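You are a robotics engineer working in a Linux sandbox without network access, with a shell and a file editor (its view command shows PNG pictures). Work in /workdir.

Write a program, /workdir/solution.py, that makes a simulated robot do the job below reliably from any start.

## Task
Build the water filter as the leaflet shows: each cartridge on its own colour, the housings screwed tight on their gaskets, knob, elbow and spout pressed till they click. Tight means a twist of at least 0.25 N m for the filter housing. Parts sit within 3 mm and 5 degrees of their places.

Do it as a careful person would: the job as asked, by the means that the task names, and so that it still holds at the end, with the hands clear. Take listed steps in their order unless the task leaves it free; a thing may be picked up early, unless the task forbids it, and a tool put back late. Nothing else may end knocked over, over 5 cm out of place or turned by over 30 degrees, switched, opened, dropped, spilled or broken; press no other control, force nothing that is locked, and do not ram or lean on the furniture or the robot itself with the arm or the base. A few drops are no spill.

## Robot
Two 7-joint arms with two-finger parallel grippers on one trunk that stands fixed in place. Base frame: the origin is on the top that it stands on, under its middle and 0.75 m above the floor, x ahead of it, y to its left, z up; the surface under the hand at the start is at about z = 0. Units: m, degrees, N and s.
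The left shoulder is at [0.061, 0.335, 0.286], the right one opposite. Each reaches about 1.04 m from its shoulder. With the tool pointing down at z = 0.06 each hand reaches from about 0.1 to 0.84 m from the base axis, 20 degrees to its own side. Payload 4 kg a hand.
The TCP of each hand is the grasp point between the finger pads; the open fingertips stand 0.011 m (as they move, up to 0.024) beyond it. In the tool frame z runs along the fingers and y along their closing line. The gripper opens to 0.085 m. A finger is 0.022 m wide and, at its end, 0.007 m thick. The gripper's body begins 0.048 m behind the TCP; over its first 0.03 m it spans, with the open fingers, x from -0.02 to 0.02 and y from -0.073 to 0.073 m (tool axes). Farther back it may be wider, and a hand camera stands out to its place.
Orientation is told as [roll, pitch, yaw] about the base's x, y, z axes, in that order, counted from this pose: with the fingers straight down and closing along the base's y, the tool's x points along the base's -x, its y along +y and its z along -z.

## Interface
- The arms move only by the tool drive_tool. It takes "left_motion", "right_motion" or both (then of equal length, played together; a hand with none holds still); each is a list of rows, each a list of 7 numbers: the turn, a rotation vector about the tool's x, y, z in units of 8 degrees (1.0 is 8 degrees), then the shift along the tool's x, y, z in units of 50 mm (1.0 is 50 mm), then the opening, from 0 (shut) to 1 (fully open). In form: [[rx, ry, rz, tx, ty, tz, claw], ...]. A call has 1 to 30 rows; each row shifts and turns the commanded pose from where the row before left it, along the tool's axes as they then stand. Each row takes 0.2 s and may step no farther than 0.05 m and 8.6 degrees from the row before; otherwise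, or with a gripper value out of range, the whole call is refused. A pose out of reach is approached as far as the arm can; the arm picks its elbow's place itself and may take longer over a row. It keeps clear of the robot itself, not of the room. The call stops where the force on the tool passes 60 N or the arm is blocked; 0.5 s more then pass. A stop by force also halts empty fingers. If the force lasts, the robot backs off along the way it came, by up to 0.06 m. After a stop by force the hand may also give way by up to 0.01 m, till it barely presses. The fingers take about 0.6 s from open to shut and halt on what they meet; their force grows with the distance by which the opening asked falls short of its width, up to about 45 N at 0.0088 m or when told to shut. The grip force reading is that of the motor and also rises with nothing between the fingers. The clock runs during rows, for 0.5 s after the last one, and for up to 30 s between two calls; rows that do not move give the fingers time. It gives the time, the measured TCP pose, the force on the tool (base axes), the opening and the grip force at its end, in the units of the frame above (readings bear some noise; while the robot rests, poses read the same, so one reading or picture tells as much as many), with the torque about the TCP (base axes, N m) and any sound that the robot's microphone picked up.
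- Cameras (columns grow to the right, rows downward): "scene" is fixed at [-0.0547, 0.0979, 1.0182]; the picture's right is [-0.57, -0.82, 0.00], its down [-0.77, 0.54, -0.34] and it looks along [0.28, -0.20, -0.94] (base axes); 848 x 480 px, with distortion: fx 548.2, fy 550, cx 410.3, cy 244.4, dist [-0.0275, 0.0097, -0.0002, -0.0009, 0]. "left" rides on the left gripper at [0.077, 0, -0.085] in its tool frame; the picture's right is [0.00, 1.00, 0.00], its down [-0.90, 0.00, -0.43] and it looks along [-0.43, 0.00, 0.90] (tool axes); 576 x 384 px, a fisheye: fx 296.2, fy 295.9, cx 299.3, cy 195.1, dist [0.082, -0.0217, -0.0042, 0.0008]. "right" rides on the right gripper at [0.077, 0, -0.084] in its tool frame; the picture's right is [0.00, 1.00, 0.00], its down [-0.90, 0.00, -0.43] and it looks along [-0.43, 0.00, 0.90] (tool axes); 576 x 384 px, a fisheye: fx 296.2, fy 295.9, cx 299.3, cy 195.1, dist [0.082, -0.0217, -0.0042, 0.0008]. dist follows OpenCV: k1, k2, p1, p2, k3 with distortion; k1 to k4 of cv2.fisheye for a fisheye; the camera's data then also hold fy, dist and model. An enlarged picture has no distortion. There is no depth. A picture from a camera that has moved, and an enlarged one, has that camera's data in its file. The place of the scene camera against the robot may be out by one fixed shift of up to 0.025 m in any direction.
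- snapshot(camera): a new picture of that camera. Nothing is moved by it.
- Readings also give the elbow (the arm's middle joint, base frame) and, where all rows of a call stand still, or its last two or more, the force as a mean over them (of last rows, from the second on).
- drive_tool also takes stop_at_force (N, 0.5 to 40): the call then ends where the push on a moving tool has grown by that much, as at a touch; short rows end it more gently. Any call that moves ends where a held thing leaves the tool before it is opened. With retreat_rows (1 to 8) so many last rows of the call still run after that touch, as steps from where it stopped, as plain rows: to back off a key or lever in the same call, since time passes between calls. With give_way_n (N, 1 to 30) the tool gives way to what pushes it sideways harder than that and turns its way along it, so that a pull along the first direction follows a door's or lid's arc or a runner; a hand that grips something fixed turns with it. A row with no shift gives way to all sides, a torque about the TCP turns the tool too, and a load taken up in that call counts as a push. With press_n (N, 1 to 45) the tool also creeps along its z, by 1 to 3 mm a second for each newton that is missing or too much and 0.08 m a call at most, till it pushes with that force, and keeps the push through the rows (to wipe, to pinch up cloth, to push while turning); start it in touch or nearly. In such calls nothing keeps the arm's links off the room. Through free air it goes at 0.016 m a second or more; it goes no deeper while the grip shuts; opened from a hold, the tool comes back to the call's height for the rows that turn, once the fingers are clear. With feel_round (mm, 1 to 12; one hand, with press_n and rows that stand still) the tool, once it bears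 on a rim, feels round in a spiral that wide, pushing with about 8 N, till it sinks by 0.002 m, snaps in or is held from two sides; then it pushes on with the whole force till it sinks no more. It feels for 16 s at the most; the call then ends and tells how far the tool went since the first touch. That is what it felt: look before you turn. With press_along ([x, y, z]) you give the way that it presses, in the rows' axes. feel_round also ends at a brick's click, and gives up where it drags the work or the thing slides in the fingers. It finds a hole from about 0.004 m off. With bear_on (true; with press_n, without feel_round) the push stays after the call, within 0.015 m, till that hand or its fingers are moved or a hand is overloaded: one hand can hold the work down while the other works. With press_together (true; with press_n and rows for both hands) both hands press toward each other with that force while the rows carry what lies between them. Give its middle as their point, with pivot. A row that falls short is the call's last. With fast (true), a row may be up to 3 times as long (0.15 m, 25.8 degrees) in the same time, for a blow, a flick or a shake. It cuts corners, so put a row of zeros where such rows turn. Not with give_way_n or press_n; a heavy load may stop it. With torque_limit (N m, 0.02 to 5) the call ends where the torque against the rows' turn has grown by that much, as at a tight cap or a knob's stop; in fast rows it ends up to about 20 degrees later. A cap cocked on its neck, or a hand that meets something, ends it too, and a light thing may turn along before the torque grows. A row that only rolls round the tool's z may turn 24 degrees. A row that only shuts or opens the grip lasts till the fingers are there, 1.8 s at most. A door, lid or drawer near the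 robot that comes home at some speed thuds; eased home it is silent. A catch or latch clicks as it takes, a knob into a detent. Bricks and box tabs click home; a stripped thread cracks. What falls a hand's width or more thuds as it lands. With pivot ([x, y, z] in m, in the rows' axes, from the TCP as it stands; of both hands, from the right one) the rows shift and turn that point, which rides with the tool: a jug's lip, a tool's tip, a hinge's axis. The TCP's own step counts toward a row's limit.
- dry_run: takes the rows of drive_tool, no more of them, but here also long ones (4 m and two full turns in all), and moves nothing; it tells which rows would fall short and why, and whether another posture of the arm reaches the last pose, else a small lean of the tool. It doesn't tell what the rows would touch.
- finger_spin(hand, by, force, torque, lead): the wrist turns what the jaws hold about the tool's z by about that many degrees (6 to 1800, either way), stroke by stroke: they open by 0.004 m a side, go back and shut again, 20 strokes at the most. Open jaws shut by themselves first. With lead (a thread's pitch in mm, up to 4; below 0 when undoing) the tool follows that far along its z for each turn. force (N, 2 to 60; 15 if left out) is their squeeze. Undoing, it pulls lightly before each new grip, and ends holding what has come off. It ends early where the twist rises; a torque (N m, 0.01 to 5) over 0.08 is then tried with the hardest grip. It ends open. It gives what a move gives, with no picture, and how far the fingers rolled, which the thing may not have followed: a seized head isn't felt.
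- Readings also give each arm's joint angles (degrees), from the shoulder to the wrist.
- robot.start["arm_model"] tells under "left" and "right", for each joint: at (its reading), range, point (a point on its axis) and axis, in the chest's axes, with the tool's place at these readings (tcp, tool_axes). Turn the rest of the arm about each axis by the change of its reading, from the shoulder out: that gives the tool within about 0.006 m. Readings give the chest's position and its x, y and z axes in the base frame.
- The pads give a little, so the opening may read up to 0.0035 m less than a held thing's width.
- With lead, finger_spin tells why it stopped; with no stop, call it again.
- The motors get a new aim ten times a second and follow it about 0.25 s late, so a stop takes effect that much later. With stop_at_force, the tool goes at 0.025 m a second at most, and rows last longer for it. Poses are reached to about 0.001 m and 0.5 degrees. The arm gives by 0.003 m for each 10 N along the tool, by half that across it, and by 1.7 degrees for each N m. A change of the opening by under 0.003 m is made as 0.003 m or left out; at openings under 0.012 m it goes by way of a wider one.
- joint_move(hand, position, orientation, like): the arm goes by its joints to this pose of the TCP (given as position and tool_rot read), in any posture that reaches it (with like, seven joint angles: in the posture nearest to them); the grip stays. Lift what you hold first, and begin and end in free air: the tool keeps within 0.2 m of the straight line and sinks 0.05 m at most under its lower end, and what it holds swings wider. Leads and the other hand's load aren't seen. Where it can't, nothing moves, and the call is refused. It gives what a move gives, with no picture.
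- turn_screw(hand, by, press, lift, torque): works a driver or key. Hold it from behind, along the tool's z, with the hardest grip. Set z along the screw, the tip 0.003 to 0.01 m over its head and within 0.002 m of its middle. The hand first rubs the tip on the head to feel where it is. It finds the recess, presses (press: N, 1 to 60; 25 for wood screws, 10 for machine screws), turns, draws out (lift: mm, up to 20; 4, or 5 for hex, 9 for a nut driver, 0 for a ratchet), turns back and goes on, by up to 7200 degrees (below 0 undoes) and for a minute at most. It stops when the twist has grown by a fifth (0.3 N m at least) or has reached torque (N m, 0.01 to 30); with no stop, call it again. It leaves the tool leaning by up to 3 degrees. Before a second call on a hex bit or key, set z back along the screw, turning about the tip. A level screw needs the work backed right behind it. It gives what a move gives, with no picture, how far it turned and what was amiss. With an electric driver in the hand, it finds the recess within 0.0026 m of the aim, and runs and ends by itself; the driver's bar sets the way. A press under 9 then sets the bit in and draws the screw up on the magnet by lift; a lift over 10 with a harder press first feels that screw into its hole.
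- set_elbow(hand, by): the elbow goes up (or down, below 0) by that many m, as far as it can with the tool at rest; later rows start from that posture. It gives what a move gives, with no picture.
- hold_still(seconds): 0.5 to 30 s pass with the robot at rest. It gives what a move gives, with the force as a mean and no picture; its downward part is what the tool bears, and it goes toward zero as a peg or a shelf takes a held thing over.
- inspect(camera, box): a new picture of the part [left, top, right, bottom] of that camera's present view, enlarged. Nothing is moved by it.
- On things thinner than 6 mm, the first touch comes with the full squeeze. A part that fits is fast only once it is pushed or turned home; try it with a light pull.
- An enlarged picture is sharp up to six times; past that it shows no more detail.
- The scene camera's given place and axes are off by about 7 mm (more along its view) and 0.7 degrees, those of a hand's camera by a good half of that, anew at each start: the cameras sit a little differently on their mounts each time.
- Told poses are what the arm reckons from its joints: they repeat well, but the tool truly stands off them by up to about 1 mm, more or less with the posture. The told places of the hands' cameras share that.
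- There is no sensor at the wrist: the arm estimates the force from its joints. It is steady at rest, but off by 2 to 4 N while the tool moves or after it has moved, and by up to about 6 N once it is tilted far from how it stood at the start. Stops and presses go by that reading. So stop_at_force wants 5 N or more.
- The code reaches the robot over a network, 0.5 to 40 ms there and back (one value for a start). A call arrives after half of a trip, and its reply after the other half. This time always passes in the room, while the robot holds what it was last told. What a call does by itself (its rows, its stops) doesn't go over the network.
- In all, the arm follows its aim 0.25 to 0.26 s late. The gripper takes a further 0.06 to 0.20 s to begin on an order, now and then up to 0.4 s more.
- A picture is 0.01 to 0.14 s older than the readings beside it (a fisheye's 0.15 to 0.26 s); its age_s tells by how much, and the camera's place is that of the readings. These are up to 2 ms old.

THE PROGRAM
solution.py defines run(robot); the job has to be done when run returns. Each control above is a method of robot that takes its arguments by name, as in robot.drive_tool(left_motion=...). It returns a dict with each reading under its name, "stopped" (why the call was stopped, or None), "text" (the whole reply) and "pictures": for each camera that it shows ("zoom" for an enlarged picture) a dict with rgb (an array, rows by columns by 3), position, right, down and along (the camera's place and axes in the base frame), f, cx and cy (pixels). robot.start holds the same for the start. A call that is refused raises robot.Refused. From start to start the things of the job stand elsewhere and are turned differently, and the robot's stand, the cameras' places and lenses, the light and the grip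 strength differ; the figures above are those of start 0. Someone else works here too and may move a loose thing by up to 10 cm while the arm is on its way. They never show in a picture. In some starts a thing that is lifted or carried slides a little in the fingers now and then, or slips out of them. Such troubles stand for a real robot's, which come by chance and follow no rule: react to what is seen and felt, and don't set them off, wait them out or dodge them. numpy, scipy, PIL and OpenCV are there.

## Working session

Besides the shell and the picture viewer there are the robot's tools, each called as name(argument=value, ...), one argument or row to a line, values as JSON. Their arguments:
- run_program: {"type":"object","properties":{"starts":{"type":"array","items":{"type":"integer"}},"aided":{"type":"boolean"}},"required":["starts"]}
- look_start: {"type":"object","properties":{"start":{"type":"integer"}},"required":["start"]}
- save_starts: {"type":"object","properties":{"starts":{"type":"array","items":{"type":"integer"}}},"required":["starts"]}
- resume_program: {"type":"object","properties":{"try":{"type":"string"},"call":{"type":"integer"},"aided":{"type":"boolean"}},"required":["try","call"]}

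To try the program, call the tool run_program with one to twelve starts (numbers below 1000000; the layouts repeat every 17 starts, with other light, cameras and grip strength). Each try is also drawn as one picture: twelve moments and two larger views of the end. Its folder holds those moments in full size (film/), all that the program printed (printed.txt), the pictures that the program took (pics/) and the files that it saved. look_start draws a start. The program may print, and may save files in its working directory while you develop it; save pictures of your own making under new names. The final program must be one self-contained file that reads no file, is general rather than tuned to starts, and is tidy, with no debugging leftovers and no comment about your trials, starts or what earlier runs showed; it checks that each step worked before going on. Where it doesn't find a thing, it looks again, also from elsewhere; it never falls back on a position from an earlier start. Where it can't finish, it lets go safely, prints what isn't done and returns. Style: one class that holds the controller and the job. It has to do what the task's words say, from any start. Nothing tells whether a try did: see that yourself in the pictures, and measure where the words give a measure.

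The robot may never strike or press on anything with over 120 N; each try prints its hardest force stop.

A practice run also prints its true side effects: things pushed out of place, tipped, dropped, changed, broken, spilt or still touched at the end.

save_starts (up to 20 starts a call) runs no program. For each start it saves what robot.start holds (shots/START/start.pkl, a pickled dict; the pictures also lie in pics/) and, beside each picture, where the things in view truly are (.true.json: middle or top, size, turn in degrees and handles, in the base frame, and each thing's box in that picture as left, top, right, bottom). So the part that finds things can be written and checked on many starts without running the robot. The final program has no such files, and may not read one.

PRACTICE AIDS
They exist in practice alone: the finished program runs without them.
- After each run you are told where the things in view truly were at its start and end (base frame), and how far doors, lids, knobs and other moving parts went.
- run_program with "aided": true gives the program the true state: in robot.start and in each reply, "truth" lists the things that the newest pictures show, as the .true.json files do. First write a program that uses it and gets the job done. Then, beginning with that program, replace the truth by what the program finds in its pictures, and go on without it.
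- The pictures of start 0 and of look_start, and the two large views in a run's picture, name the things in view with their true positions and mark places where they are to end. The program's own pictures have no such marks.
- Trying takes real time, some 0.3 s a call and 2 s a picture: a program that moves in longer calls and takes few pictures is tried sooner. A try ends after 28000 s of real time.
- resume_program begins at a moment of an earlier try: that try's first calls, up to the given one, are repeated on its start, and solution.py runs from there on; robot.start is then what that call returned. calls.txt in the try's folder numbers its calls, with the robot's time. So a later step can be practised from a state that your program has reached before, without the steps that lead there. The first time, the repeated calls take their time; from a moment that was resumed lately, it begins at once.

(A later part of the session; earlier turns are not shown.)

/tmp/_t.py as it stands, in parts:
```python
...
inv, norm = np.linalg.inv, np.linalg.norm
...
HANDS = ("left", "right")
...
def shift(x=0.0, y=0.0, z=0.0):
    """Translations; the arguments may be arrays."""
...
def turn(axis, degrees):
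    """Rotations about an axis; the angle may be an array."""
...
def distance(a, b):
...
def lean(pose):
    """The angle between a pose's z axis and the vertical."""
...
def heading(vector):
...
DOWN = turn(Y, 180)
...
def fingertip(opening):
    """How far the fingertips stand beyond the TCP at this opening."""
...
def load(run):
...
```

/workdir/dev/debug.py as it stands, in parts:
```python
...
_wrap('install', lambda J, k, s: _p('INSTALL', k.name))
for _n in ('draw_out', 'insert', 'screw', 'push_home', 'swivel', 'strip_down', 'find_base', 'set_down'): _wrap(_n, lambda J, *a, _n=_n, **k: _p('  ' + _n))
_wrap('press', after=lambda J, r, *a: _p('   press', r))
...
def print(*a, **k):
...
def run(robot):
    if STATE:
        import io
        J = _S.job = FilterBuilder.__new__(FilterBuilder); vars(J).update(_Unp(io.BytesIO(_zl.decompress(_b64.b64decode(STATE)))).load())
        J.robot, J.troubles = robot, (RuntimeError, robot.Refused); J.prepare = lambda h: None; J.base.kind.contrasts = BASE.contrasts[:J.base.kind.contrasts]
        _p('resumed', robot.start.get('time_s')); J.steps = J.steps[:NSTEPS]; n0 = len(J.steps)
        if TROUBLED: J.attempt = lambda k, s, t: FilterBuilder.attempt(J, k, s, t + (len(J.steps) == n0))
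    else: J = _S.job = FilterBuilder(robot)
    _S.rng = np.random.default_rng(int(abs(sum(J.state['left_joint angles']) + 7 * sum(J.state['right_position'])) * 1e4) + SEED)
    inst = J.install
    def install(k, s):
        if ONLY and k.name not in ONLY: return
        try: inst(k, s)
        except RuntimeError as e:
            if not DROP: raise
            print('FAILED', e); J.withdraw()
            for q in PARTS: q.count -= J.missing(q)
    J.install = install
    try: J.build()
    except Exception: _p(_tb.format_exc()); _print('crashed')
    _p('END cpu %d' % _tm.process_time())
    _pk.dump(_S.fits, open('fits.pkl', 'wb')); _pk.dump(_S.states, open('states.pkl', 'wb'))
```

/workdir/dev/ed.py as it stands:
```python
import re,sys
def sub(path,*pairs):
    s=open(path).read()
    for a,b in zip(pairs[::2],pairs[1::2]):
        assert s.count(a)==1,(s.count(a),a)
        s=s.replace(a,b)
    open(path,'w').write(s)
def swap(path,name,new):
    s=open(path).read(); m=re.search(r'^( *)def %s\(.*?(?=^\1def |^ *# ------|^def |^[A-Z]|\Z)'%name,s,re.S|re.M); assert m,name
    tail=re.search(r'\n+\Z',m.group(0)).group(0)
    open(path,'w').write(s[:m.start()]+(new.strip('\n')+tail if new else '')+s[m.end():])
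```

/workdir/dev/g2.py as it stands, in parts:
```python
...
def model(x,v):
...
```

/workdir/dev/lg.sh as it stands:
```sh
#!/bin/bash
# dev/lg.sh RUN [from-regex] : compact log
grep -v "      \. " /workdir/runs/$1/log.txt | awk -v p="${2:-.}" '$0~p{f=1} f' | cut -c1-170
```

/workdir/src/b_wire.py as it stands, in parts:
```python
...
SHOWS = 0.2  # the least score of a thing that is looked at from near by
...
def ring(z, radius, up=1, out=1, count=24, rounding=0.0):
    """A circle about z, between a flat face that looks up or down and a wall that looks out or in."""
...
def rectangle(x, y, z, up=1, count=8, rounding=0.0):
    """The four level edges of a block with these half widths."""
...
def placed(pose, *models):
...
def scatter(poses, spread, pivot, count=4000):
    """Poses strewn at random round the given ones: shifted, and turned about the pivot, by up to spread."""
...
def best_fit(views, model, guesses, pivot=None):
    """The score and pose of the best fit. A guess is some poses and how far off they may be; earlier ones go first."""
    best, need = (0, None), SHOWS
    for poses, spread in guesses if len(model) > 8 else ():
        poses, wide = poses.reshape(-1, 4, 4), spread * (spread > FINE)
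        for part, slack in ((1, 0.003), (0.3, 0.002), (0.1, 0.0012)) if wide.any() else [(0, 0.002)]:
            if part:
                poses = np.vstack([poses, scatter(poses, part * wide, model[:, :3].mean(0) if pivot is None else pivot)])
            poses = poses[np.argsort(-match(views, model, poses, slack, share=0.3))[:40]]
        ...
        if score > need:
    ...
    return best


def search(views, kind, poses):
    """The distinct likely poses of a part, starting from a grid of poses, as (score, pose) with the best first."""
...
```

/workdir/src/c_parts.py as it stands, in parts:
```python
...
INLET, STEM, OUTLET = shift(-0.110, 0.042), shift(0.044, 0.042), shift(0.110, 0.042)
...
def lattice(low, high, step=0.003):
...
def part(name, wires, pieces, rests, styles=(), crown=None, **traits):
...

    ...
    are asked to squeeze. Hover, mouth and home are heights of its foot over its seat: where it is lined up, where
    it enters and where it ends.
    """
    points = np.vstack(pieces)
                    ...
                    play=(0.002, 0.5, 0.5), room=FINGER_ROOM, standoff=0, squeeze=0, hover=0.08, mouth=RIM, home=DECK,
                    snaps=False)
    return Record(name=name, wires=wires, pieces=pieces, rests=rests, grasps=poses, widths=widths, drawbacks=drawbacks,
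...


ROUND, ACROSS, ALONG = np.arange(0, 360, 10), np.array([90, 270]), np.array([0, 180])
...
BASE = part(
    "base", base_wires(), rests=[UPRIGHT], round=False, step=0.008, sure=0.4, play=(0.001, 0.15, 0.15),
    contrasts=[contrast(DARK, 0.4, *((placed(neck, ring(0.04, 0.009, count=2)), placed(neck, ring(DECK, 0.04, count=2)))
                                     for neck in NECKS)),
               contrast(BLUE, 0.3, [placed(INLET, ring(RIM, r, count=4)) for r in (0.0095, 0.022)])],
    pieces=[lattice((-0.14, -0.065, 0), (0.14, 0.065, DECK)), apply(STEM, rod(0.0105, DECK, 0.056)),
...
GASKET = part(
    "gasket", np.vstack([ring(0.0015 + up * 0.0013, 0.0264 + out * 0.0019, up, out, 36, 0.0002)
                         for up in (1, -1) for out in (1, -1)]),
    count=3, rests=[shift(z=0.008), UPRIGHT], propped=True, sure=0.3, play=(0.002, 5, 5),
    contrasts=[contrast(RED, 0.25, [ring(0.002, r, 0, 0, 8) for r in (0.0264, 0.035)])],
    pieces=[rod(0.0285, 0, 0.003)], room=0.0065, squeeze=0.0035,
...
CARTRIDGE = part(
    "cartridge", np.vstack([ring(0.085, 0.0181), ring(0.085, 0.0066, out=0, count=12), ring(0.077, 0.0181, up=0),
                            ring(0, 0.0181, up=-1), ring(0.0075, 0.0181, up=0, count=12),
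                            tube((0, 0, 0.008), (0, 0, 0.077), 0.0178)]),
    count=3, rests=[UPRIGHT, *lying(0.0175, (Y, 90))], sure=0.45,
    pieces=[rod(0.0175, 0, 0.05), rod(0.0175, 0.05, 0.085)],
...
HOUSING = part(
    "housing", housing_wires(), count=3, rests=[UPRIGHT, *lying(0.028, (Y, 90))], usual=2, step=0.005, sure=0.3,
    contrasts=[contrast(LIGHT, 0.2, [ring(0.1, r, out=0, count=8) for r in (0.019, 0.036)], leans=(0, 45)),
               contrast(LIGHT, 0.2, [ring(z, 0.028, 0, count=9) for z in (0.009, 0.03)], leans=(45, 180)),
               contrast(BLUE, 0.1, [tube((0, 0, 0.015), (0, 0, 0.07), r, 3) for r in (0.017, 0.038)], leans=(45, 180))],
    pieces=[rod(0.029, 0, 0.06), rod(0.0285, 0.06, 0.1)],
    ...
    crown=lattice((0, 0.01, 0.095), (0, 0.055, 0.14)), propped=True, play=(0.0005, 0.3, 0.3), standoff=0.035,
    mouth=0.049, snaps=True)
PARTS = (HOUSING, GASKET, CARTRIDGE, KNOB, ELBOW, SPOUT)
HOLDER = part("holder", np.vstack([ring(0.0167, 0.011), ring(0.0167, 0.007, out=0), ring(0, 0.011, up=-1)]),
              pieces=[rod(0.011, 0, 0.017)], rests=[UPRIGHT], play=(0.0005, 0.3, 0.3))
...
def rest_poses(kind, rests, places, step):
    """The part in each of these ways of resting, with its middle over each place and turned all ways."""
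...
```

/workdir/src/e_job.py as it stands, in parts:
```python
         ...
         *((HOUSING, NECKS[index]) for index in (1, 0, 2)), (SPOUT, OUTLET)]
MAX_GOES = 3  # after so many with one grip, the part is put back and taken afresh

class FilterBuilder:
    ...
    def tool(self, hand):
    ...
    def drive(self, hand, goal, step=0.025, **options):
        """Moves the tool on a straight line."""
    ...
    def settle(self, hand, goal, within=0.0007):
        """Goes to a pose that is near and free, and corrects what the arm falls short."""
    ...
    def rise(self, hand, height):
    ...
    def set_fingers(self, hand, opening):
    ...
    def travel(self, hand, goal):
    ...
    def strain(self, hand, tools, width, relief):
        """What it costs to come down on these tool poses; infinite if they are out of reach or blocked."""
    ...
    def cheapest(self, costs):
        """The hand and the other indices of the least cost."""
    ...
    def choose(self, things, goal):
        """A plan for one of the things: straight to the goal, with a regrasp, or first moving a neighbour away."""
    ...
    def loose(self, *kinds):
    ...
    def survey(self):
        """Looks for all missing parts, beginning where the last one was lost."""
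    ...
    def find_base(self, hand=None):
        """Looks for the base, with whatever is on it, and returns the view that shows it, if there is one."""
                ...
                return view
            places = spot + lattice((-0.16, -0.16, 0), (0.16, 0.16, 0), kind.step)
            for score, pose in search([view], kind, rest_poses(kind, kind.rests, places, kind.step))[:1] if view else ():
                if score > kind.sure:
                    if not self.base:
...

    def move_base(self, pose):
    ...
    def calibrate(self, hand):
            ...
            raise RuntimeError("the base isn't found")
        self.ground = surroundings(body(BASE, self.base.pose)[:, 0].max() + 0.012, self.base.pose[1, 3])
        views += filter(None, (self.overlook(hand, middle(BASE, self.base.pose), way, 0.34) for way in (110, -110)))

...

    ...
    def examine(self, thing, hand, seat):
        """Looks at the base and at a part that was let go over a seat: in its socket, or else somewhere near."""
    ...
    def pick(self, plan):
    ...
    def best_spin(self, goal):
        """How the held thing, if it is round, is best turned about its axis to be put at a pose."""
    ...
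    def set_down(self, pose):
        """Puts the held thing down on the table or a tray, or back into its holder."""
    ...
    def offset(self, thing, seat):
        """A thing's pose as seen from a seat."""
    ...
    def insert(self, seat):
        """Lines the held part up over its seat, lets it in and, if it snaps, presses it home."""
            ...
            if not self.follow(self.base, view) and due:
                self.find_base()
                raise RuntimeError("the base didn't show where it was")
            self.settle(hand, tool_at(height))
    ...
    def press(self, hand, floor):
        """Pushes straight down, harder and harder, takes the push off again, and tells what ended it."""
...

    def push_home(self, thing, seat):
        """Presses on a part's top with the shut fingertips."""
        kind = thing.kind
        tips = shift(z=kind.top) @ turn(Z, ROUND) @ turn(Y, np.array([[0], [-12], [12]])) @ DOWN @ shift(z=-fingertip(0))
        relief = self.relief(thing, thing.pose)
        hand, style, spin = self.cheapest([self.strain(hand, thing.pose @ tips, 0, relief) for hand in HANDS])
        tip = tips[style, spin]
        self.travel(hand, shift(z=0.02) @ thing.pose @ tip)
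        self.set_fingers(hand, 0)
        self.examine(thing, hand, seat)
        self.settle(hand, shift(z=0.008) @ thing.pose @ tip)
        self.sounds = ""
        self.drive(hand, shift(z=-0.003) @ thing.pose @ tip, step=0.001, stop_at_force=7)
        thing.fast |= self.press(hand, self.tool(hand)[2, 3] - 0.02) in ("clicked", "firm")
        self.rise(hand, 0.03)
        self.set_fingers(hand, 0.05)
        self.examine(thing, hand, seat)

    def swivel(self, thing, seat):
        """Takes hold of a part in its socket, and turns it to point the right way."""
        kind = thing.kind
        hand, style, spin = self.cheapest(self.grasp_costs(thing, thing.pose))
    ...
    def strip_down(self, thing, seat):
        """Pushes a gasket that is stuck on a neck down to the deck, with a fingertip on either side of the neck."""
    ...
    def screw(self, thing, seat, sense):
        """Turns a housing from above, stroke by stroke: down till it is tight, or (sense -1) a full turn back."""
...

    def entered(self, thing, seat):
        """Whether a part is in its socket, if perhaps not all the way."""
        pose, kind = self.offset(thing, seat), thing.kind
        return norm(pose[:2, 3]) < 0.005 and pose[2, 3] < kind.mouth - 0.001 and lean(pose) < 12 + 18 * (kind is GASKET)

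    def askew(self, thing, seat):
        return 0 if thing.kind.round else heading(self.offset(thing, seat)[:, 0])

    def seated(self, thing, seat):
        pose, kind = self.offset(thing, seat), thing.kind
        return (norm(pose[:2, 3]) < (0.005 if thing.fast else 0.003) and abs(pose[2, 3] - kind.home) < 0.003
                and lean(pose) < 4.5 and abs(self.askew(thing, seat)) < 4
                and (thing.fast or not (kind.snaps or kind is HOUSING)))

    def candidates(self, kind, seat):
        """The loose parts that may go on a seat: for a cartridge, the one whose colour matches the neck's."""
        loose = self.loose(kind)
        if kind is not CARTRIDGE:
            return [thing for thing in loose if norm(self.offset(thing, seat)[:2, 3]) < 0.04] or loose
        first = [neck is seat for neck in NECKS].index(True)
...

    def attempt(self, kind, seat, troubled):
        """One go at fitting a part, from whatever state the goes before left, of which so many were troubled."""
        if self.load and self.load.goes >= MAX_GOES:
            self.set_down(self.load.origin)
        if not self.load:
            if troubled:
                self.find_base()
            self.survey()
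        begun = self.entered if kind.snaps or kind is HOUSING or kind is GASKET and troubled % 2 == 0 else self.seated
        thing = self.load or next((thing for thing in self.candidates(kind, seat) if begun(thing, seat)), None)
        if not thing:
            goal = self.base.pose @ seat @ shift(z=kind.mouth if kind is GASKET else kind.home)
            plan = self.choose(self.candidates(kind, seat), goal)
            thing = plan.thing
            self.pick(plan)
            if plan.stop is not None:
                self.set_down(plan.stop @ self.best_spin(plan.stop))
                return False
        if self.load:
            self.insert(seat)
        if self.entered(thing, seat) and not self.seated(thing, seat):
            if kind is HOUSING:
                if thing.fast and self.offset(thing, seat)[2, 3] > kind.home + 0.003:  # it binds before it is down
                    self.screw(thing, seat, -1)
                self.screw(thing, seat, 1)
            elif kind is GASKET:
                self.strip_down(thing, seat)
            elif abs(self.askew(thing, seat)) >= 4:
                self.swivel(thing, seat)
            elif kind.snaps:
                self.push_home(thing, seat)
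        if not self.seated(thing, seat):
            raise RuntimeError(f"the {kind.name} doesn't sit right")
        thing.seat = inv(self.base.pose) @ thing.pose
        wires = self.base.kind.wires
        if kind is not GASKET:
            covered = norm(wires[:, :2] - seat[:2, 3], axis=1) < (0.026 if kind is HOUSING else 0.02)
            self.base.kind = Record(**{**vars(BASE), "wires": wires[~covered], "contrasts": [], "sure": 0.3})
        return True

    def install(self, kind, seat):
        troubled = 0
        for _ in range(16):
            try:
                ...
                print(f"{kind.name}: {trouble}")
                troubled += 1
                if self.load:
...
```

```bash
cd /workdir && dev/lg.sh 018_start4 | grep -B3 -A6 push_home | head -50; for r in runs/02[1-6]* runs/029* runs/030*; do awk -v r=$r '/INSTALL/{k=$3} /heard: snap/{if(k=="spout"){print r,k,prev; print "     ",$0}} {prev=$0}' $r/log.txt | cut -c1-150; done
```

```text
 157.8    press True
 161.2    follow base #9 0.66 True d (0.1 -0.2 -0.3|-0.0 -0.0 -0.0)
 161.2    examine #10 0.73 (1.2 2.3 27.7|1.7 -2.1 0.3) lean 2.7 True
 161.2   push_home
 177.6    follow base #11 0.66 True d (0.6 -1.2 0.3|-0.1 -0.0 -0.3)
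 177.6    examine #12 0.68 (0.8 1.5 26.7|1.0 -1.1 1.3) lean 1.5 True
 202.6    press False
 206.2    follow base #13 0.69 True d (-0.0 -0.0 0.1|-0.0 -0.0 0.0)
 206.2    examine #14 0.73 (-0.0 0.3 28.7|0.3 -0.2 -0.2) lean 0.3 False
 206.2 !! elbow: the elbow doesn't sit right
 206.2   push_home
 210.7    follow base #15 0.68 True d (0.1 -0.1 0.2|-0.0 -0.0 -0.0)
 210.7    examine #16 0.74 (-0.2 0.3 29.0|0.9 0.0 -0.4) lean 0.9 False
 236.7    press False
 240.3    follow base #17 0.70 True d (0.0 0.1 0.0|-0.0 -0.0 0.1)
 240.3    examine #18 0.75 (-0.2 -0.1 29.5|0.5 0.2 -0.2) lean 0.6 False
 240.3 !! elbow: the elbow doesn't sit right
 240.3   push_home
 245.0    follow base #19 0.69 True d (-0.0 -0.2 0.1|-0.0 -0.0 -0.0)
 245.0    examine #20 0.72 (-0.4 0.2 29.2|1.2 0.5 0.0) lean 1.3 False
 269.5    press False
 273.1    follow base #21 0.68 True d (-0.0 -0.1 -0.0|-0.0 -0.0 -0.1)
 273.1    examine #22 0.75 (-0.4 -0.3 29.7|0.4 0.4 -0.2) lean 0.6 False
 273.1 !! elbow: the elbow doesn't sit right
 273.1   push_home
 277.6    follow base #23 0.67 True d (0.2 0.5 0.1|-0.0 -0.0 0.1)
 277.6    examine #24 0.73 (-0.2 -0.2 29.7|0.8 -0.1 0.2) lean 0.8 False
 303.2    press False
 306.8    follow base #25 0.67 True d (-0.4 -0.4 0.0|-0.0 -0.0 -0.0)
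 306.8    examine #26 0.75 (-0.3 -0.4 29.8|0.5 0.2 -0.3) lean 0.5 False
 306.8 !! elbow: the elbow doesn't sit right
 306.8   push_home
 311.2    follow base #27 0.68 True d (0.2 0.2 -0.1|0.0 -0.0 0.0)
 311.2    examine #28 0.74 (-0.3 0.1 29.4|1.2 0.2 -0.1) lean 1.2 False
 334.9    press False
 338.6    follow base #29 0.69 True d (-0.1 -0.2 0.1|-0.0 -0.0 -0.0)
 338.6    examine #30 0.75 (-0.2 1.3 29.4|3.8 0.1 -0.1) lean 3.8 False
 338.6 !! elbow: the elbow doesn't sit right
 338.6   push_home
 343.5    follow base #31 0.66 True d (-0.1 0.4 -0.2|0.0 -0.0 0.0)
 343.5    examine #32 0.67 (-0.6 1.5 28.8|3.9 0.7 -1.0) lean 4.0 False
 368.1    press False
 371.7    follow base #33 0.66 True d (-0.0 -0.1 -0.1|-0.0 -0.0 -0.0)
 371.7    examine #34 0.73 (0.1 1.2 29.4|3.6 -0.0 0.4) lean 3.6 False
 371.7 !! elbow: the elbow doesn't sit right
 371.7   push_home
 376.2    follow base #35 0.64 True d (0.1 -0.1 0.0|0.0 0.0 -0.0)
 376.2    examine #36 0.74 (-0.2 1.0 29.5|3.4 0.2 1.9) lean 3.4 False
 399.5    press False
 403.1    follow base #37 0.68 True d (-0.1 0.1 -0.0|0.0 0.0 0.0)
runs/021_start9 spout 1284.7       . d r 2 [183.7, -93.1, 127.6] F [-3.0, -1.9, 25.4] T 0.06 w 0.0087 q [-17, -10] 
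      1285.6       . d r 2 [182.8, -94.2, 125.6] F [-3.1, -4.1, 28.1] T 0.05 w 0.0087 q [-17, -10]  heard: snap
runs/023_start36 spout 1188.3       . d r 2 [317.1, -308.1, 127.1] F [-0.3, 1.2, 11.6] T 0.13 w 0.0088 q [0, -10] 
      1189.2       . d r 2 [315.9, -307.7, 126.0] F [-4.9, 1.6, 14.0] T 0.12 w 0.0088 q [0, -11]  heard: snap
runs/023_start37 spout 1144.0       . d r 2 [481.8, -167.7, 126.3] F [-2.9, 0.6, 9.4] T 0.06 w 0.0087 q [-2, 31] 
      1144.9       . d r 2 [483.5, -166.4, 125.6] F [1.3, 1.5, 8.4] T 0.07 w 0.0087 q [-2, 32]  heard: snap
runs/026_start51 spout 1177.1       . d r 2 [429.4, -12.0, 128.2] F [-1.6, -5.2, 12.9] T 0.11 w 0.0088 q [0, -106] 
      1178.0       . d r 2 [428.8, -12.2, 127.1] F [-4.1, -5.8, 16.2] T 0.12 w 0.0088 q [0, -106]  heard: snap
runs/026_start52 spout 1315.8       . d r 2 [206.8, -280.5, 130.0] F [-1.3, -1.9, 17.1] T 0.51 w 0.0088 q [-2, 16] 
      1316.7       . d r 2 [206.8, -281.3, 129.0] F [0.8, -2.7, 23.0] T 0.34 w 0.0088 q [-2, 16]  heard: snap
runs/026_start55 spout 1304.7       . d r 2 [374.4, -88.8, 130.8] F [-0.4, -1.1, 10.8] T 0.23 w 0.0086 q [-2, -59] 
      1305.6       . d r 2 [374.1, -89.1, 129.5] F [-1.6, 0.5, 13.4] T 0.11 w 0.0086 q [-2, -58]  heard: snap
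runs/026_start56 spout 1196.8       . d r 2 [440.0, -39.6, 129.9] F [-4.8, -1.1, 23.9] T -0.25 w 0.009 q [-1, -79] 
      1197.7       . d r 2 [439.1, -39.4, 128.9] F [-5.6, -2.2, 26.5] T -0.36 w 0.009 q [-1, -79]  heard: snap
runs/026_start63 spout 1251.6       . d r 2 [459.8, -145.5, 129.8] F [-3.4, -0.8, 16.5] T 0.08 w 0.0088 q [-1, -82] 
      1252.5       . d r 2 [458.9, -145.6, 128.7] F [-5.2, -1.3, 16.9] T 0.08 w 0.0088 q [-1, -82]  heard: snap
runs/029_start59 spout 1431.8       . d r 2 [343.0, -318.8, 126.1] F [0.8, -0.8, 13.1] T 0.37 w 0.0088 q [-2, -28] 
      1432.7       . d r 2 [342.9, -317.7, 125.2] F [1.3, 0.7, 13.5] T 0.43 w 0.0088 q [-3, -28]  heard: snap
runs/030_start59 spout 1432.3       . d r 2 [342.8, -319.2, 126.3] F [0.4, 0.4, 7.7] T 0.17 w 0.0088 q [-2, -27] 
      1433.3       . d r 2 [342.9, -318.0, 125.4] F [0.9, 1.1, 11.1] T -0.07 w 0.0088 q [-2, -27]  heard: snapawk: fatal: cannot open file `runs/022_start4/log.txt' for reading: No such file or directory
```

```bash
cd /workdir && cp -r src /tmp/src_ctx10 && cat > /tmp/e1.py <<'E'
import sys; sys.path.insert(0,'/workdir/dev')
from ed import *
J='/workdir/src/e_job.py'; C='/workdir/src/c_parts.py'
swap(J,'swivel','')
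swap(J,'askew','')
swap(J,'push_home','''
    def push_home(self, thing, seat):
        """Presses on a part's peak with the shut fingertips. If it was home already, it stays down without a click."""
        kind = thing.kind
        tips = turn(Z, ROUND) @ turn(Y, np.array([[0], [-12], [12]])) @ DOWN @ shift(z=-fingertip(0))
        tips, relief = shift(y=kind.peak, z=kind.top) @ tips, self.relief(thing, thing.pose)
        hand, style, spin = self.cheapest([self.strain(hand, thing.pose @ tips, 0, relief) for hand in HANDS])
        tip = tips[style, spin]
        self.travel(hand, shift(z=0.02) @ thing.pose @ tip)
        self.set_fingers(hand, 0)
        self.examine(thing, hand, seat)
        self.settle(hand, shift(z=0.008) @ thing.pose @ tip)
        self.sounds = ""
        self.drive(hand, shift(z=-0.003) @ thing.pose @ tip, step=0.001, stop_at_force=7)
        ending = self.press(hand, self.tool(hand)[2, 3] - 0.01)
        thing.fast = ending == "clicked"
        self.rise(hand, 0.03)
        self.set_fingers(hand, 0.05)
        self.examine(thing, hand, seat)
        thing.fast |= ending == "firm" and self.in_place(thing, seat)
''')
swap(J,'entered','''
    def entered(self, thing, seat):
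        """Whether a part is in its socket, if perhaps not all the way."""
        pose, kind = self.offset(thing, seat), thing.kind
        return thing.fast or (norm(pose[:2, 3]) < 0.005 and pose[2, 3] < kind.mouth - 0.001
                              and lean(pose) < (30 if kind is GASKET else 12))

    def in_place(self, thing, seat):
        pose = self.offset(thing, seat)
        return (norm(pose[:2, 3]) < (0.005 if thing.fast else 0.003) and abs(pose[2, 3] - thing.kind.home) < 0.003
                and lean(pose) < 4.5)
''')
swap(J,'seated','''
    def seated(self, thing, seat):
        if thing.kind.snaps:
            return thing.fast
        return self.in_place(thing, seat) and (thing.fast or thing.kind is not HOUSING)

    def stays(self, thing, seat):
        """Whether a part is to be brought home from where it is. A housing is never pulled off its thread."""
        hopeful = thing.kind is HOUSING or thing.kind is not CARTRIDGE and thing.goes < MAX_GOES
        return self.seated(thing, seat) or hopeful and self.entered(thing, seat)
''')
swap(J,'attempt','''
    def attempt(self, kind, seat, troubled):
        """One go at fitting a part, from whatever state the goes before left. Tells whether it is done."""
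        if self.load and self.load.goes >= MAX_GOES:
            self.set_down(self.load.origin)
        if troubled and not self.find_base():
            raise RuntimeError("the base isn't found")
        if not self.load:
            self.survey()
        thing = self.load or next((thing for thing in self.candidates(kind, seat) if self.stays(thing, seat)), None)
        if not thing:
            goal = self.base.pose @ seat @ shift(z=kind.mouth if kind is GASKET else kind.home)
            plan = self.choose(self.candidates(kind, seat), goal)
            thing = plan.thing
            self.pick(plan)
            if plan.stop is not None:
                self.set_down(plan.stop @ self.best_spin(plan.stop))
                return False
        if self.load:
            self.insert(seat)
        if self.entered(thing, seat) and not self.seated(thing, seat):
            self.bring_home(thing, seat)
        if not self.seated(thing, seat):
            raise RuntimeError(f"the {kind.name} doesn't sit right")
        self.attach(thing, seat)
        return True

    def bring_home(self, thing, seat):
        thing.goes += 1
        if thing.kind is HOUSING:
            if thing.fast and self.offset(thing, seat)[2, 3] > HOUSING.home + 0.003:  # it binds before it is down
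                self.screw(thing, seat, -1)
            self.screw(thing, seat, 1)
        elif thing.kind is GASKET:
            self.strip_down(thing, seat)
        elif thing.kind.snaps:
            self.push_home(thing, seat)

    def attach(self, thing, seat):
        """Counts a fitted part to the base, whose own edges it now covers."""
        kind, wires, askew = thing.kind, self.base.kind.wires, heading(self.offset(thing, seat)[:, 0])
        if not kind.round and abs(askew) > 5:
            print(f"The {kind.name} is fast, but seems to point {abs(askew):.0f} degrees aside.")
        thing.seat = seat @ shift(z=kind.home)
        self.move_base(self.base.pose)
        if kind is not GASKET:
            covered = norm(wires[:, :2] - seat[:2, 3], axis=1) < (0.026 if kind is HOUSING else 0.02)
            self.base.kind = Record(**{**vars(BASE), "wires": wires[~covered], "contrasts": [], "sure": 0.3})
''')
sub(J,'''                self.find_base()
                raise RuntimeError("the base didn't show where it was")''','''                raise RuntimeError("the base doesn't show where it was")''',
'''        troubled = 0
        for _ in range(16):''','''        troubled = False
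        for _ in range(16):''','troubled += 1','troubled = True',
"MAX_GOES = 3  # after so many with one grip, the part is put back and taken afresh","MAX_GOES = 3  # after so many from one pick, the part is taken afresh",
'.max() + 0.012, self.base.pose[1, 3])','.max() + 0.018, self.base.pose[1, 3])')
sub(C,'''    it enters and where it ends.
''','''    it enters and where it ends. One that snaps is highest at y = peak.
''','''                    snaps=False)''','''                    snaps=False, peak=0)''','''    mouth=0.049, snaps=True)''','''    mouth=0.049, snaps=True, peak=0.025)''')
sub('/workdir/src/d_space.py','< 0.31)','< 0.3)')
sub('/workdir/dev/debug.py',"'push_home', 'swivel', ","'push_home', ","t + (len(J.steps) == n0))","t or (len(J.steps) == n0))")
E
python3 /tmp/e1.py && dev/mk.sh && awk 'length>120{print FILENAME": "FNR": "length}' src/*.py; sed -n '/def in_place/,/def candidates/p' src/e_job.py; cat dev/plans.sh
```

```text
src/b_wire.py: 251: 121
src/c_parts.py: 71: 122
src/e_job.py: 99: 121
src/e_job.py: 160: 122
src/e_job.py: 395: 121
src/e_job.py: 464: 121
    def in_place(self, thing, seat):
        pose = self.offset(thing, seat)
        return (norm(pose[:2, 3]) < (0.005 if thing.fast else 0.003) and abs(pose[2, 3] - thing.kind.home) < 0.003
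                and lean(pose) < 4.5)

    def seated(self, thing, seat):
        if thing.kind.snaps:
            return thing.fast
        return self.in_place(thing, seat) and (thing.fast or thing.kind is not HOUSING)

    def stays(self, thing, seat):
        """Whether a part is to be brought home from where it is. A housing is never pulled off its thread."""
        hopeful = thing.kind is HOUSING or thing.kind is not CARTRIDGE and thing.goes < MAX_GOES
        return self.seated(thing, seat) or hopeful and self.entered(thing, seat)

    def candidates(self, kind, seat):
#!/bin/bash
cd /workdir; cat src/[a-e]_*.py dev/tools.py dev/sim.py dev/rt.py > /tmp/_rt.py
OMP_NUM_THREADS=1 python3 /tmp/_rt.py $1 0 1 2 3 4 5 6 7 8 > /tmp/o1 2>&1 & OMP_NUM_THREADS=1 python3 /tmp/_rt.py $1 9 10 11 12 13 14 15 16 > /tmp/o2 2>&1; wait; cat /tmp/o1 /tmp/o2 | grep "\[\|!!\|Err"
```

```bash
cd /workdir && sed -n 251p src/b_wire.py; sed -n 62,73p src/c_parts.py; for n in 99 160 395 464; do sed -n ${n}p src/e_job.py; done
```

```text
                poses = np.vstack([poses, scatter(poses, part * wide, model[:, :3].mean(0) if pivot is None else pivot)])
             ((-0.011, 0.0425, -0.02), (-0.011, 0.0425, 0.006)), ((-0.006, 0.0425, 0.0111), (0.006, 0.0425, 0.0111)),
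             ((0.011, 0.0444, -0.0264), (0.011, 0.0485, -0.0264)), ((0.0098, 0.044, 0.00926), (0.0098, 0.048, 0.00926))]
    pad = np.vstack([edge(a, b, X, X, 12) for a, b in lines])
    return [placed(np.diag([1, -1, 1, 1]), pad), pad]


def base_wires():
    necks = [placed(neck, ring(0.045, 0.0186, out=-1), ring(0.0462, 0.0233, count=12), ring(0.0488, 0.0051, count=8))
             for neck in NECKS]
    return np.vstack([*necks, rectangle(0.136, 0.061, 0.026, 1, 20, 0.004), rectangle(0.136, 0.061, 0.007, -1, 20, 0.004),
                      placed(INLET, ring(0.046, 0.0119, count=16)), placed(STEM, ring(0.043, 0.0103, count=8)),
                      placed(OUTLET, ring(0.0485, 0.013, count=8), ring(0.0467, 0.0073, count=8))])
        ways = sorted(product(np.arange(0.06, 0.52, 0.02), (0, 0.45, 0.3)), key=lambda way: way[0] + 0.13 * any(way[1:]))
        return next((thing for thing in self.loose(HOLDER) if distance(thing.pose, pose) < 0.01 and lean(pose) < 9), None)
            for score, pose in search([view], kind, rest_poses(kind, kind.rests, places, kind.step))[:1] if view else ():
            guesses = [(thing.grip, (0.001, 0.0005, 0.0002, 4, 1.5, 2)), (thing.grip, (0.01, 0.0005, 0.0002, 18, 18, 2))]
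```

```bash
cd /workdir && cat > /tmp/e2.py <<'E'
import sys; sys.path.insert(0,'/workdir/dev')
from ed import *
J='/workdir/src/e_job.py'; C='/workdir/src/c_parts.py'; B='/workdir/src/b_wire.py'
sub(B,'''    best, need = (0, None), SHOWS
    for poses, spread in guesses if len(model) > 8 else ():
''','''    best, need = (0, None), SHOWS
    if len(model) <= 8:
        return best
    pivot = model[:, :3].mean(0) if pivot is None else pivot
    for poses, spread in guesses:
''','scatter(poses, part * wide, model[:, :3].mean(0) if pivot is None else pivot)','scatter(poses, part * wide, pivot)')
sub(C,'''    return np.vstack([*necks, rectangle(0.136, 0.061, 0.026, 1, 20, 0.004), rectangle(0.136, 0.061, 0.007, -1, 20, 0.004),
                      placed(INLET,''','''    slab = [rectangle(0.136, 0.061, z, up, 20, 0.004) for z, up in ((0.026, 1), (0.007, -1))]
    return np.vstack([*necks, *slab, placed(INLET,''')
sub(J,'''        ways = sorted(product(np.arange(0.06, 0.52, 0.02), (0, 0.45, 0.3)), key=lambda way: way[0] + 0.13 * any(way[1:]))
''','''        levels, reaches = np.arange(0.06, 0.52, 0.02), (0, 0.45, 0.3)  # with a reach, the hand is tucked in half way
        ways = sorted(product(levels, reaches), key=lambda way: way[0] + 0.13 * bool(way[1]))
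''','''        return next((thing for thing in self.loose(HOLDER) if distance(thing.pose, pose) < 0.01 and lean(pose) < 9), None)
''','''        holders = self.loose(HOLDER) if lean(pose) < 9 else ()
        return next((holder for holder in holders if distance(holder.pose, pose) < 0.01), None)
''','''            places = spot + lattice((-0.16, -0.16, 0), (0.16, 0.16, 0), kind.step)
            for score, pose in search([view], kind, rest_poses(kind, kind.rests, places, kind.step))[:1] if view else ():
''','''            poses = rest_poses(kind, kind.rests, spot + lattice((-0.16, -0.16, 0), (0.16, 0.16, 0), kind.step), kind.step)
            for score, pose in search([view], kind, poses)[:1] if view else ():
''','''            guesses = [(thing.grip, (0.001, 0.0005, 0.0002, 4, 1.5, 2)), (thing.grip, (0.01, 0.0005, 0.0002, 18, 18, 2))]
''','''            guesses = [(thing.grip, (0.001, 0.0005, 0.0002, 4, 1.5, 2)),
                       (thing.grip, (0.01, 0.0005, 0.0002, 18, 18, 2))]
''')
sub(J,'''            poses = rest_poses(kind, kind.rests, spot + lattice((-0.16, -0.16, 0), (0.16, 0.16, 0), kind.step), kind.step)
''','''            places = spot + lattice((-0.16, -0.16, 0), (0.16, 0.16, 0), kind.step)
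            poses = rest_poses(kind, kind.rests, places, kind.step)
''')
sub(C,'''placed(INLET, ring(0.046, 0.0119, count=16)), placed(STEM, ring(0.043, 0.0103, count=8)),
                      placed(OUTLET''','''placed(INLET, ring(0.046, 0.0119, count=16)),
                      placed(STEM, ring(0.043, 0.0103, count=8)),
                      placed(OUTLET''')
E
python3 /tmp/e2.py && dev/mk.sh && awk 'length>120{print FILENAME": "FNR": "length}' src/*.py; time dev/plans.sh 1 | cut -c1-260
```

```text
0 1 BARE [ho r 9.9 26>17 top 0.22 via 0.28 -0.35 l89 25s] [ho l 3.3 33>56 top 0.24 0s]
1 1 [ho r 7.2 17>72 top 0.24 0s]
2 1 BARE [ho r 7.3 14>14 top 0.20 via 0.54 -0.60 l89 9s] [ho r 3.8 17>72 top 0.32 0s]
3 1 BARE [ho r 7.1 22>22 top 0.22 via 0.49 -0.65 l89 11s] [ho r 3.6 26>64 top 0.28 0s]
6 1 BARE [ho r 7.2 21>22 top 0.22 via 0.42 -0.65 l89 12s] [ho r 3.9 17>72 top 0.32 0s]
9 1 BARE [ho r 8.8 22>22 top 0.12 via 0.33 -0.39 l89 11s] [ho l 3.8 33>55 top 0.34 0s]
11 1 BARE [ho r 7.2 22>22 top 0.22 via 0.49 -0.65 l89 6s] [ho r 4.1 33>55 top 0.26 0s]
12 1 BARE [ho r 9.1 31>30 top 0.22 via 0.28 -0.45 l89 10s] [ho l 4.2 17>72 top 0.28 0s]
14 1 BARE [ho r 2.0 24>23 top 0.20 via 0.49 -0.57 l0 4s] [el r 5.7 42>42 top 0.31 0s] BARE [ho r 6.3 6>5 top 0.23 via 0.25 0.15 l89 9s] [ho l 3.5 42>48 top 0.26 0s]
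16 1 [ho r 8.0 32>64 top 0.24 1s] BARE [ho r 8.7 50>39 top 0.41 12s]
real	2m21.009s
user	4m20.434s
sys	0m4.564s
```

run_program(
  starts=[70,74,78,81,82,84],
)

```text
start 70: the program ran to its end; ended at 1237 s after 577 calls; force stops 0; side effects: none; picture: runs/032_start70/film.png
truly, at the start (base frame, m): water filter base middle [0.29, -0.193, 0.028], turned -99.0 degrees; housing gasket middle [0.297, 0.021, 0.014], turned 0.0 degrees; sediment cartridge middle [0.197, 0.105, 0.047], turned 0.0 degrees; housing gasket middle [0.297, 0.105, 0.014], turned 0.0 degrees; carbon cartridge middle [0.197, 0.189, 0.047], turned 0.0 degrees; housing gasket middle [0.297, 0.189, 0.014], turned 0.0 degrees; mineral cartridge middle [0.197, 0.021, 0.047], turned 0.0 degrees; filter housing middle [0.203, -0.419, 0.054], turned 180.0 degrees; filter housing middle [0.094, -0.554, 0.028], turned -148.0 degrees; filter housing middle [0.227, -0.595, 0.032], turned -142.0 degrees; swivel spout middle [0.305, -0.586, 0.073], turned -180.0 degrees; inlet elbow middle [0.305, -0.489, 0.023], turned 180.0 degrees; tap knob middle [0.305, -0.415, 0.015], turned 180.0 degrees; water filter leaflet middle [0.527, -0.113, 0.133], turned -100.0 degrees; spray bottle trigger middle [0.45, -0.848, 0.097], turned to -0.0 degrees (shut 0.0, open 20.0); filter housing tray middle [0.255, -0.505, 0.011], turned 180.0 degrees
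truly, at the end (base frame, m): water filter base middle [0.288, -0.19, 0.028], turned -98.0 degrees; housing gasket middle [0.272, -0.099, 0.031], turned -29.0 degrees; sediment cartridge middle [0.273, -0.1, 0.073], turned -12.0 degrees; housing gasket middle [0.259, -0.186, 0.032], turned -75.0 degrees; carbon cartridge middle [0.26, -0.186, 0.073], turned 13.0 degrees; housing gasket middle [0.247, -0.272, 0.032], turned 174.0 degrees; mineral cartridge middle [0.248, -0.274, 0.073], turned -2.0 degrees; filter housing middle [0.26, -0.186, 0.083], turned -82.0 degrees; filter housing middle [0.273, -0.099, 0.083], turned 106.0 degrees; filter housing middle [0.247, -0.273, 0.083], turned -47.0 degrees; swivel spout middle [0.336, -0.31, 0.1], turned -101.0 degrees; inlet elbow middle [0.354, -0.089, 0.049], turned -98.0 degrees; tap knob middle [0.323, -0.24, 0.053], turned -122.0 degrees
truly, parts that move: spray bottle trigger turns from 0 (shut) to 20 (open) degrees: -0 at the start, -0 to -0 on the way, -0 at the end

start 74: the program ran to its end; ended at 1343 s after 641 calls; force stops 0; side effects: none; picture: runs/032_start74/film.png
truly, at the start (base frame, m): water filter base middle [0.355, -0.184, 0.028], turned -90.0 degrees; housing gasket middle [0.284, 0.023, 0.014], turned -4.0 degrees; sediment cartridge middle [0.19, 0.114, 0.047], turned -4.0 degrees; housing gasket middle [0.29, 0.107, 0.014], turned -4.0 degrees; carbon cartridge middle [0.196, 0.198, 0.047], turned -4.0 degrees; housing gasket middle [0.296, 0.191, 0.014], turned -4.0 degrees; mineral cartridge middle [0.185, 0.03, 0.047], turned -4.0 degrees; filter housing middle [0.203, -0.419, 0.054], turned 180.0 degrees; filter housing middle [0.068, -0.448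, 0.028], turned 165.0 degrees; filter housing middle [0.247, -0.55, 0.032], turned 132.0 degrees; swivel spout middle [0.305, -0.586, 0.073], turned -180.0 degrees; inlet elbow middle [0.305, -0.489, 0.023], turned -180.0 degrees; tap knob middle [0.305, -0.415, 0.015], turned 180.0 degrees; filter cartridge tray middle [0.248, 0.11, 0.006], turned -4.0 degrees; water filter leaflet middle [0.559, -0.231, 0.133], turned -95.0 degrees; filter housing tray middle [0.255, -0.505, 0.011], turned 180.0 degrees
truly, at the end (base frame, m): water filter base middle [0.351, -0.183, 0.028], turned -89.0 degrees; housing gasket middle [0.324, -0.183, 0.031], turned -28.0 degrees; sediment cartridge middle [0.321, -0.096, 0.073], turned 2.0 degrees; housing gasket middle [0.325, -0.271, 0.031], turned 87.0 degrees; carbon cartridge middle [0.323, -0.183, 0.073], turned -41.0 degrees; housing gasket middle [0.321, -0.095, 0.032], turned -6.0 degrees; mineral cartridge middle [0.325, -0.272, 0.073], turned -3.0 degrees; filter housing middle [0.323, -0.183, 0.083], turned -89.0 degrees; filter housing middle [0.325, -0.271, 0.083], turned 134.0 degrees; filter housing middle [0.321, -0.095, 0.083], turned 44.0 degrees; swivel spout middle [0.418, -0.291, 0.1], turned -88.0 degrees; inlet elbow middle [0.399, -0.072, 0.049], turned -89.0 degrees; tap knob middle [0.394, -0.226, 0.053], turned -149.0 degrees
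truly, parts that move: spray bottle trigger turns from 0 (shut) to 20 (open) degrees: -0 at the start, -0 to -0 on the way, -0 at the end
gasket: it slipped out of the fingers
housing: the housing isn't where it was

start 78: the program ran to its end; ended at 1150 s after 547 calls; force stops 0; side effects: none; picture: runs/032_start78/film.png
truly, at the start (base frame, m): water filter base middle [0.381, -0.163, 0.028], turned -94.0 degrees; housing gasket middle [0.347, 0.071, 0.014], turned 0.0 degrees; sediment cartridge middle [0.247, 0.155, 0.047], turned 0.0 degrees; housing gasket middle [0.347, 0.155, 0.014], turned 0.0 degrees; carbon cartridge middle [0.247, 0.239, 0.047], turned 0.0 degrees; housing gasket middle [0.347, 0.239, 0.014], turned 0.0 degrees; mineral cartridge middle [0.247, 0.071, 0.047], turned 0.0 degrees; filter housing middle [0.253, -0.369, 0.054], turned 180.0 degrees; filter housing middle [0.247, -0.478, 0.032], turned -73.0 degrees; filter housing middle [0.168, -0.605, 0.028], turned -85.0 degrees; swivel spout middle [0.355, -0.536, 0.073], turned -180.0 degrees; inlet elbow middle [0.355, -0.439, 0.023], turned 180.0 degrees; tap knob middle [0.355, -0.365, 0.015], turned 180.0 degrees; filter housing tray middle [0.305, -0.455, 0.011], turned 180.0 degrees; water filter leaflet middle [0.615, -0.141, 0.133], turned -94.0 degrees; filter cartridge tray middle [0.305, 0.155, 0.006], turned 0.0 degrees
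truly, at the end (base frame, m): water filter base middle [0.373, -0.161, 0.028], turned -94.0 degrees; housing gasket middle [0.351, -0.073, 0.031], turned -16.0 degrees; sediment cartridge middle [0.351, -0.071, 0.073], turned -8.0 degrees; housing gasket middle [0.345, -0.161, 0.031], turned -18.0 degrees; carbon cartridge middle [0.345, -0.16, 0.073], turned -33.0 degrees; housing gasket middle [0.339, -0.248, 0.031], turned -143.0 degrees; mineral cartridge middle [0.34, -0.248, 0.073], turned -33.0 degrees; filter housing middle [0.345, -0.16, 0.083], turned -92.0 degrees; filter housing middle [0.351, -0.072, 0.083], turned 107.0 degrees; filter housing middle [0.34, -0.248, 0.083], turned -78.0 degrees; swivel spout middle [0.431, -0.276, 0.1], turned -95.0 degrees; inlet elbow middle [0.431, -0.055, 0.049], turned -94.0 degrees; tap knob middle [0.413, -0.208, 0.053], turned 172.0 degrees
truly, parts that move: spray bottle trigger turns from 0 (shut) to 20 (open) degrees: -0 at the start, -0 to -0 on the way, -0 at the end

start 81: the program ran to its end; ended at 1156 s after 558 calls; force stops 0; side effects: none; picture: runs/032_start81/film.png
truly, at the start (base frame, m): water filter base middle [0.411, -0.137, 0.028], turned -84.0 degrees; housing gasket middle [0.347, 0.071, 0.014], turned 0.0 degrees; sediment cartridge middle [0.247, 0.155, 0.047], turned 0.0 degrees; housing gasket middle [0.347, 0.155, 0.014], turned 0.0 degrees; carbon cartridge middle [0.247, 0.239, 0.047], turned 0.0 degrees; housing gasket middle [0.347, 0.239, 0.014], turned 0.0 degrees; mineral cartridge middle [0.247, 0.071, 0.047], turned 0.0 degrees; filter housing middle [0.253, -0.369, 0.054], turned 180.0 degrees; filter housing middle [0.253, -0.455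, 0.054], turned 180.0 degrees; filter housing middle [0.237, -0.612, 0.028], turned -3.0 degrees; swivel spout middle [0.355, -0.536, 0.073], turned -180.0 degrees; inlet elbow middle [0.355, -0.439, 0.023], turned 180.0 degrees; tap knob middle [0.355, -0.365, 0.015], turned 180.0 degrees; water filter leaflet middle [0.621, -0.168, 0.133], turned -91.0 degrees; filter housing tray middle [0.305, -0.455, 0.011], turned 180.0 degrees; spray bottle trigger middle [0.5, -0.798, 0.097], turned to -0.0 degrees (shut 0.0, open 20.0)
truly, at the end (base frame, m): water filter base middle [0.407, -0.138, 0.028], turned -84.0 degrees; housing gasket middle [0.371, -0.053, 0.031], turned -22.0 degrees; sediment cartridge middle [0.37, -0.053, 0.073], turned -38.0 degrees; housing gasket middle [0.381, -0.141, 0.031], turned 12.0 degrees; carbon cartridge middle [0.379, -0.141, 0.073], turned -23.0 degrees; housing gasket middle [0.389, -0.228, 0.031], turned -156.0 degrees; mineral cartridge middle [0.389, -0.228, 0.073], turned -23.0 degrees; filter housing middle [0.371, -0.053, 0.083], turned -130.0 degrees; filter housing middle [0.38, -0.141, 0.083], turned -52.0 degrees; filter housing middle [0.389, -0.228, 0.083], turned -81.0 degrees; swivel spout middle [0.483, -0.241, 0.1], turned -85.0 degrees; inlet elbow middle [0.446, -0.023, 0.049], turned -84.0 degrees; tap knob middle [0.454, -0.177, 0.053], turned 171.0 degrees
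truly, parts that move: spray bottle trigger turns from 0 (shut) to 20 (open) degrees: -0 at the start, -0 to -0 on the way, -0 at the end

start 82: the program ran to its end; ended at 1264 s after 592 calls; force stops 0; side effects: none; picture: runs/032_start82/film.png
truly, at the start (base frame, m): water filter base middle [0.29, -0.211, 0.028], turned 33.0 degrees; housing gasket middle [0.295, 0.04, 0.014], turned -1.0 degrees; sediment cartridge middle [0.196, 0.126, 0.047], turned -1.0 degrees; housing gasket middle [0.296, 0.124, 0.014], turned -1.0 degrees; carbon cartridge middle [0.197, 0.21, 0.047], turned -1.0 degrees; housing gasket middle [0.297, 0.208, 0.014], turned -1.0 degrees; mineral cartridge middle [0.195, 0.042, 0.047], turned -1.0 degrees; filter housing middle [0.209, -0.407, 0.054], turned -180.0 degrees; filter housing middle [0.091, -0.544, 0.028], turned 17.0 degrees; filter housing middle [0.251, -0.588, 0.032], turned -67.0 degrees; swivel spout middle [0.311, -0.573, 0.073], turned -180.0 degrees; inlet elbow middle [0.311, -0.476, 0.023], turned -180.0 degrees; tap knob middle [0.311, -0.402, 0.015], turned -180.0 degrees; water filter leaflet middle [0.574, -0.179, 0.133], turned -89.0 degrees; spray bottle trigger middle [0.45, -0.849, 0.097], turned to -0.0 degrees (shut 0.0, open 20.0); filter housing tray middle [0.261, -0.492, 0.011], turned -180.0 degrees
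truly, at the end (base frame, m): water filter base middle [0.289, -0.209, 0.028], turned 33.0 degrees; housing gasket middle [0.23, -0.279, 0.032], turned -127.0 degrees; sediment cartridge middle [0.231, -0.28, 0.073], turned 8.0 degrees; housing gasket middle [0.304, -0.232, 0.032], turned -46.0 degrees; carbon cartridge middle [0.304, -0.232, 0.073], turned 9.0 degrees; housing gasket middle [0.378, -0.185, 0.031], turned -16.0 degrees; mineral cartridge middle [0.378, -0.184, 0.073], turned -68.0 degrees; filter housing middle [0.304, -0.232, 0.083], turned -114.0 degrees; filter housing middle [0.231, -0.28, 0.083], turned -83.0 degrees; filter housing middle [0.378, -0.184, 0.083], turned 28.0 degrees; swivel spout middle [0.346, -0.094, 0.1], turned 32.0 degrees; inlet elbow middle [0.169, -0.226, 0.049], turned 33.0 degrees; tap knob middle [0.303, -0.149, 0.053], turned -111.0 degrees
truly, parts that move: spray bottle trigger turns from 0 (shut) to 20 (open) degrees: -0 at the start, -0 to -0 on the way, -0 at the end

start 84: the program ran to its end; ended at 1215 s after 576 calls; force stops 0; side effects: none; picture: runs/032_start84/film.png
truly, at the start (base frame, m): water filter base middle [0.333, -0.104, 0.028], turned 171.0 degrees; housing gasket middle [0.336, 0.07, 0.014], turned 1.0 degrees; sediment cartridge middle [0.234, 0.152, 0.047], turned 1.0 degrees; housing gasket middle [0.334, 0.154, 0.014], turned 1.0 degrees; carbon cartridge middle [0.232, 0.236, 0.047], turned 1.0 degrees; housing gasket middle [0.332, 0.238, 0.014], turned 1.0 degrees; mineral cartridge middle [0.236, 0.068, 0.047], turned 1.0 degrees; filter housing middle [0.253, -0.369, 0.054], turned 180.0 degrees; filter housing middle [0.135, -0.449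, 0.028], turned -123.0 degrees; filter housing middle [0.269, -0.473, 0.032], turned -85.0 degrees; swivel spout middle [0.355, -0.536, 0.073], turned -180.0 degrees; inlet elbow middle [0.355, -0.439, 0.023], turned 180.0 degrees; tap knob middle [0.355, -0.365, 0.015], turned 180.0 degrees; water filter leaflet middle [0.607, -0.167, 0.133], turned -87.0 degrees; filter housing tray middle [0.305, -0.455, 0.011], turned 180.0 degrees; filter cartridge tray middle [0.292, 0.153, 0.006], turned 1.0 degrees
truly, at the end (base frame, m): water filter base middle [0.332, -0.106, 0.028], turned 171.0 degrees; housing gasket middle [0.423, -0.093, 0.031], turned -6.0 degrees; sediment cartridge middle [0.424, -0.092, 0.073], turned -27.0 degrees; housing gasket middle [0.336, -0.079, 0.031], turned -22.0 degrees; carbon cartridge middle [0.337, -0.079, 0.073], turned -57.0 degrees; housing gasket middle [0.25, -0.065, 0.031], turned -125.0 degrees; mineral cartridge middle [0.25, -0.066, 0.073], turned 23.0 degrees; filter housing middle [0.337, -0.079, 0.083], turned -143.0 degrees; filter housing middle [0.424, -0.092, 0.083], turned -67.0 degrees; filter housing middle [0.25, -0.065, 0.083], turned 22.0 degrees; swivel spout middle [0.214, -0.154, 0.1], turned 171.0 degrees; inlet elbow middle [0.433, -0.173, 0.049], turned 171.0 degrees; tap knob middle [0.283, -0.141, 0.053], turned -159.0 degrees
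truly, parts that move: spray bottle trigger turns from 0 (shut) to 20 (open) degrees: -0 at the start, -0 to -0 on the way, -0 at the end
housing: the housing isn't where it was
```

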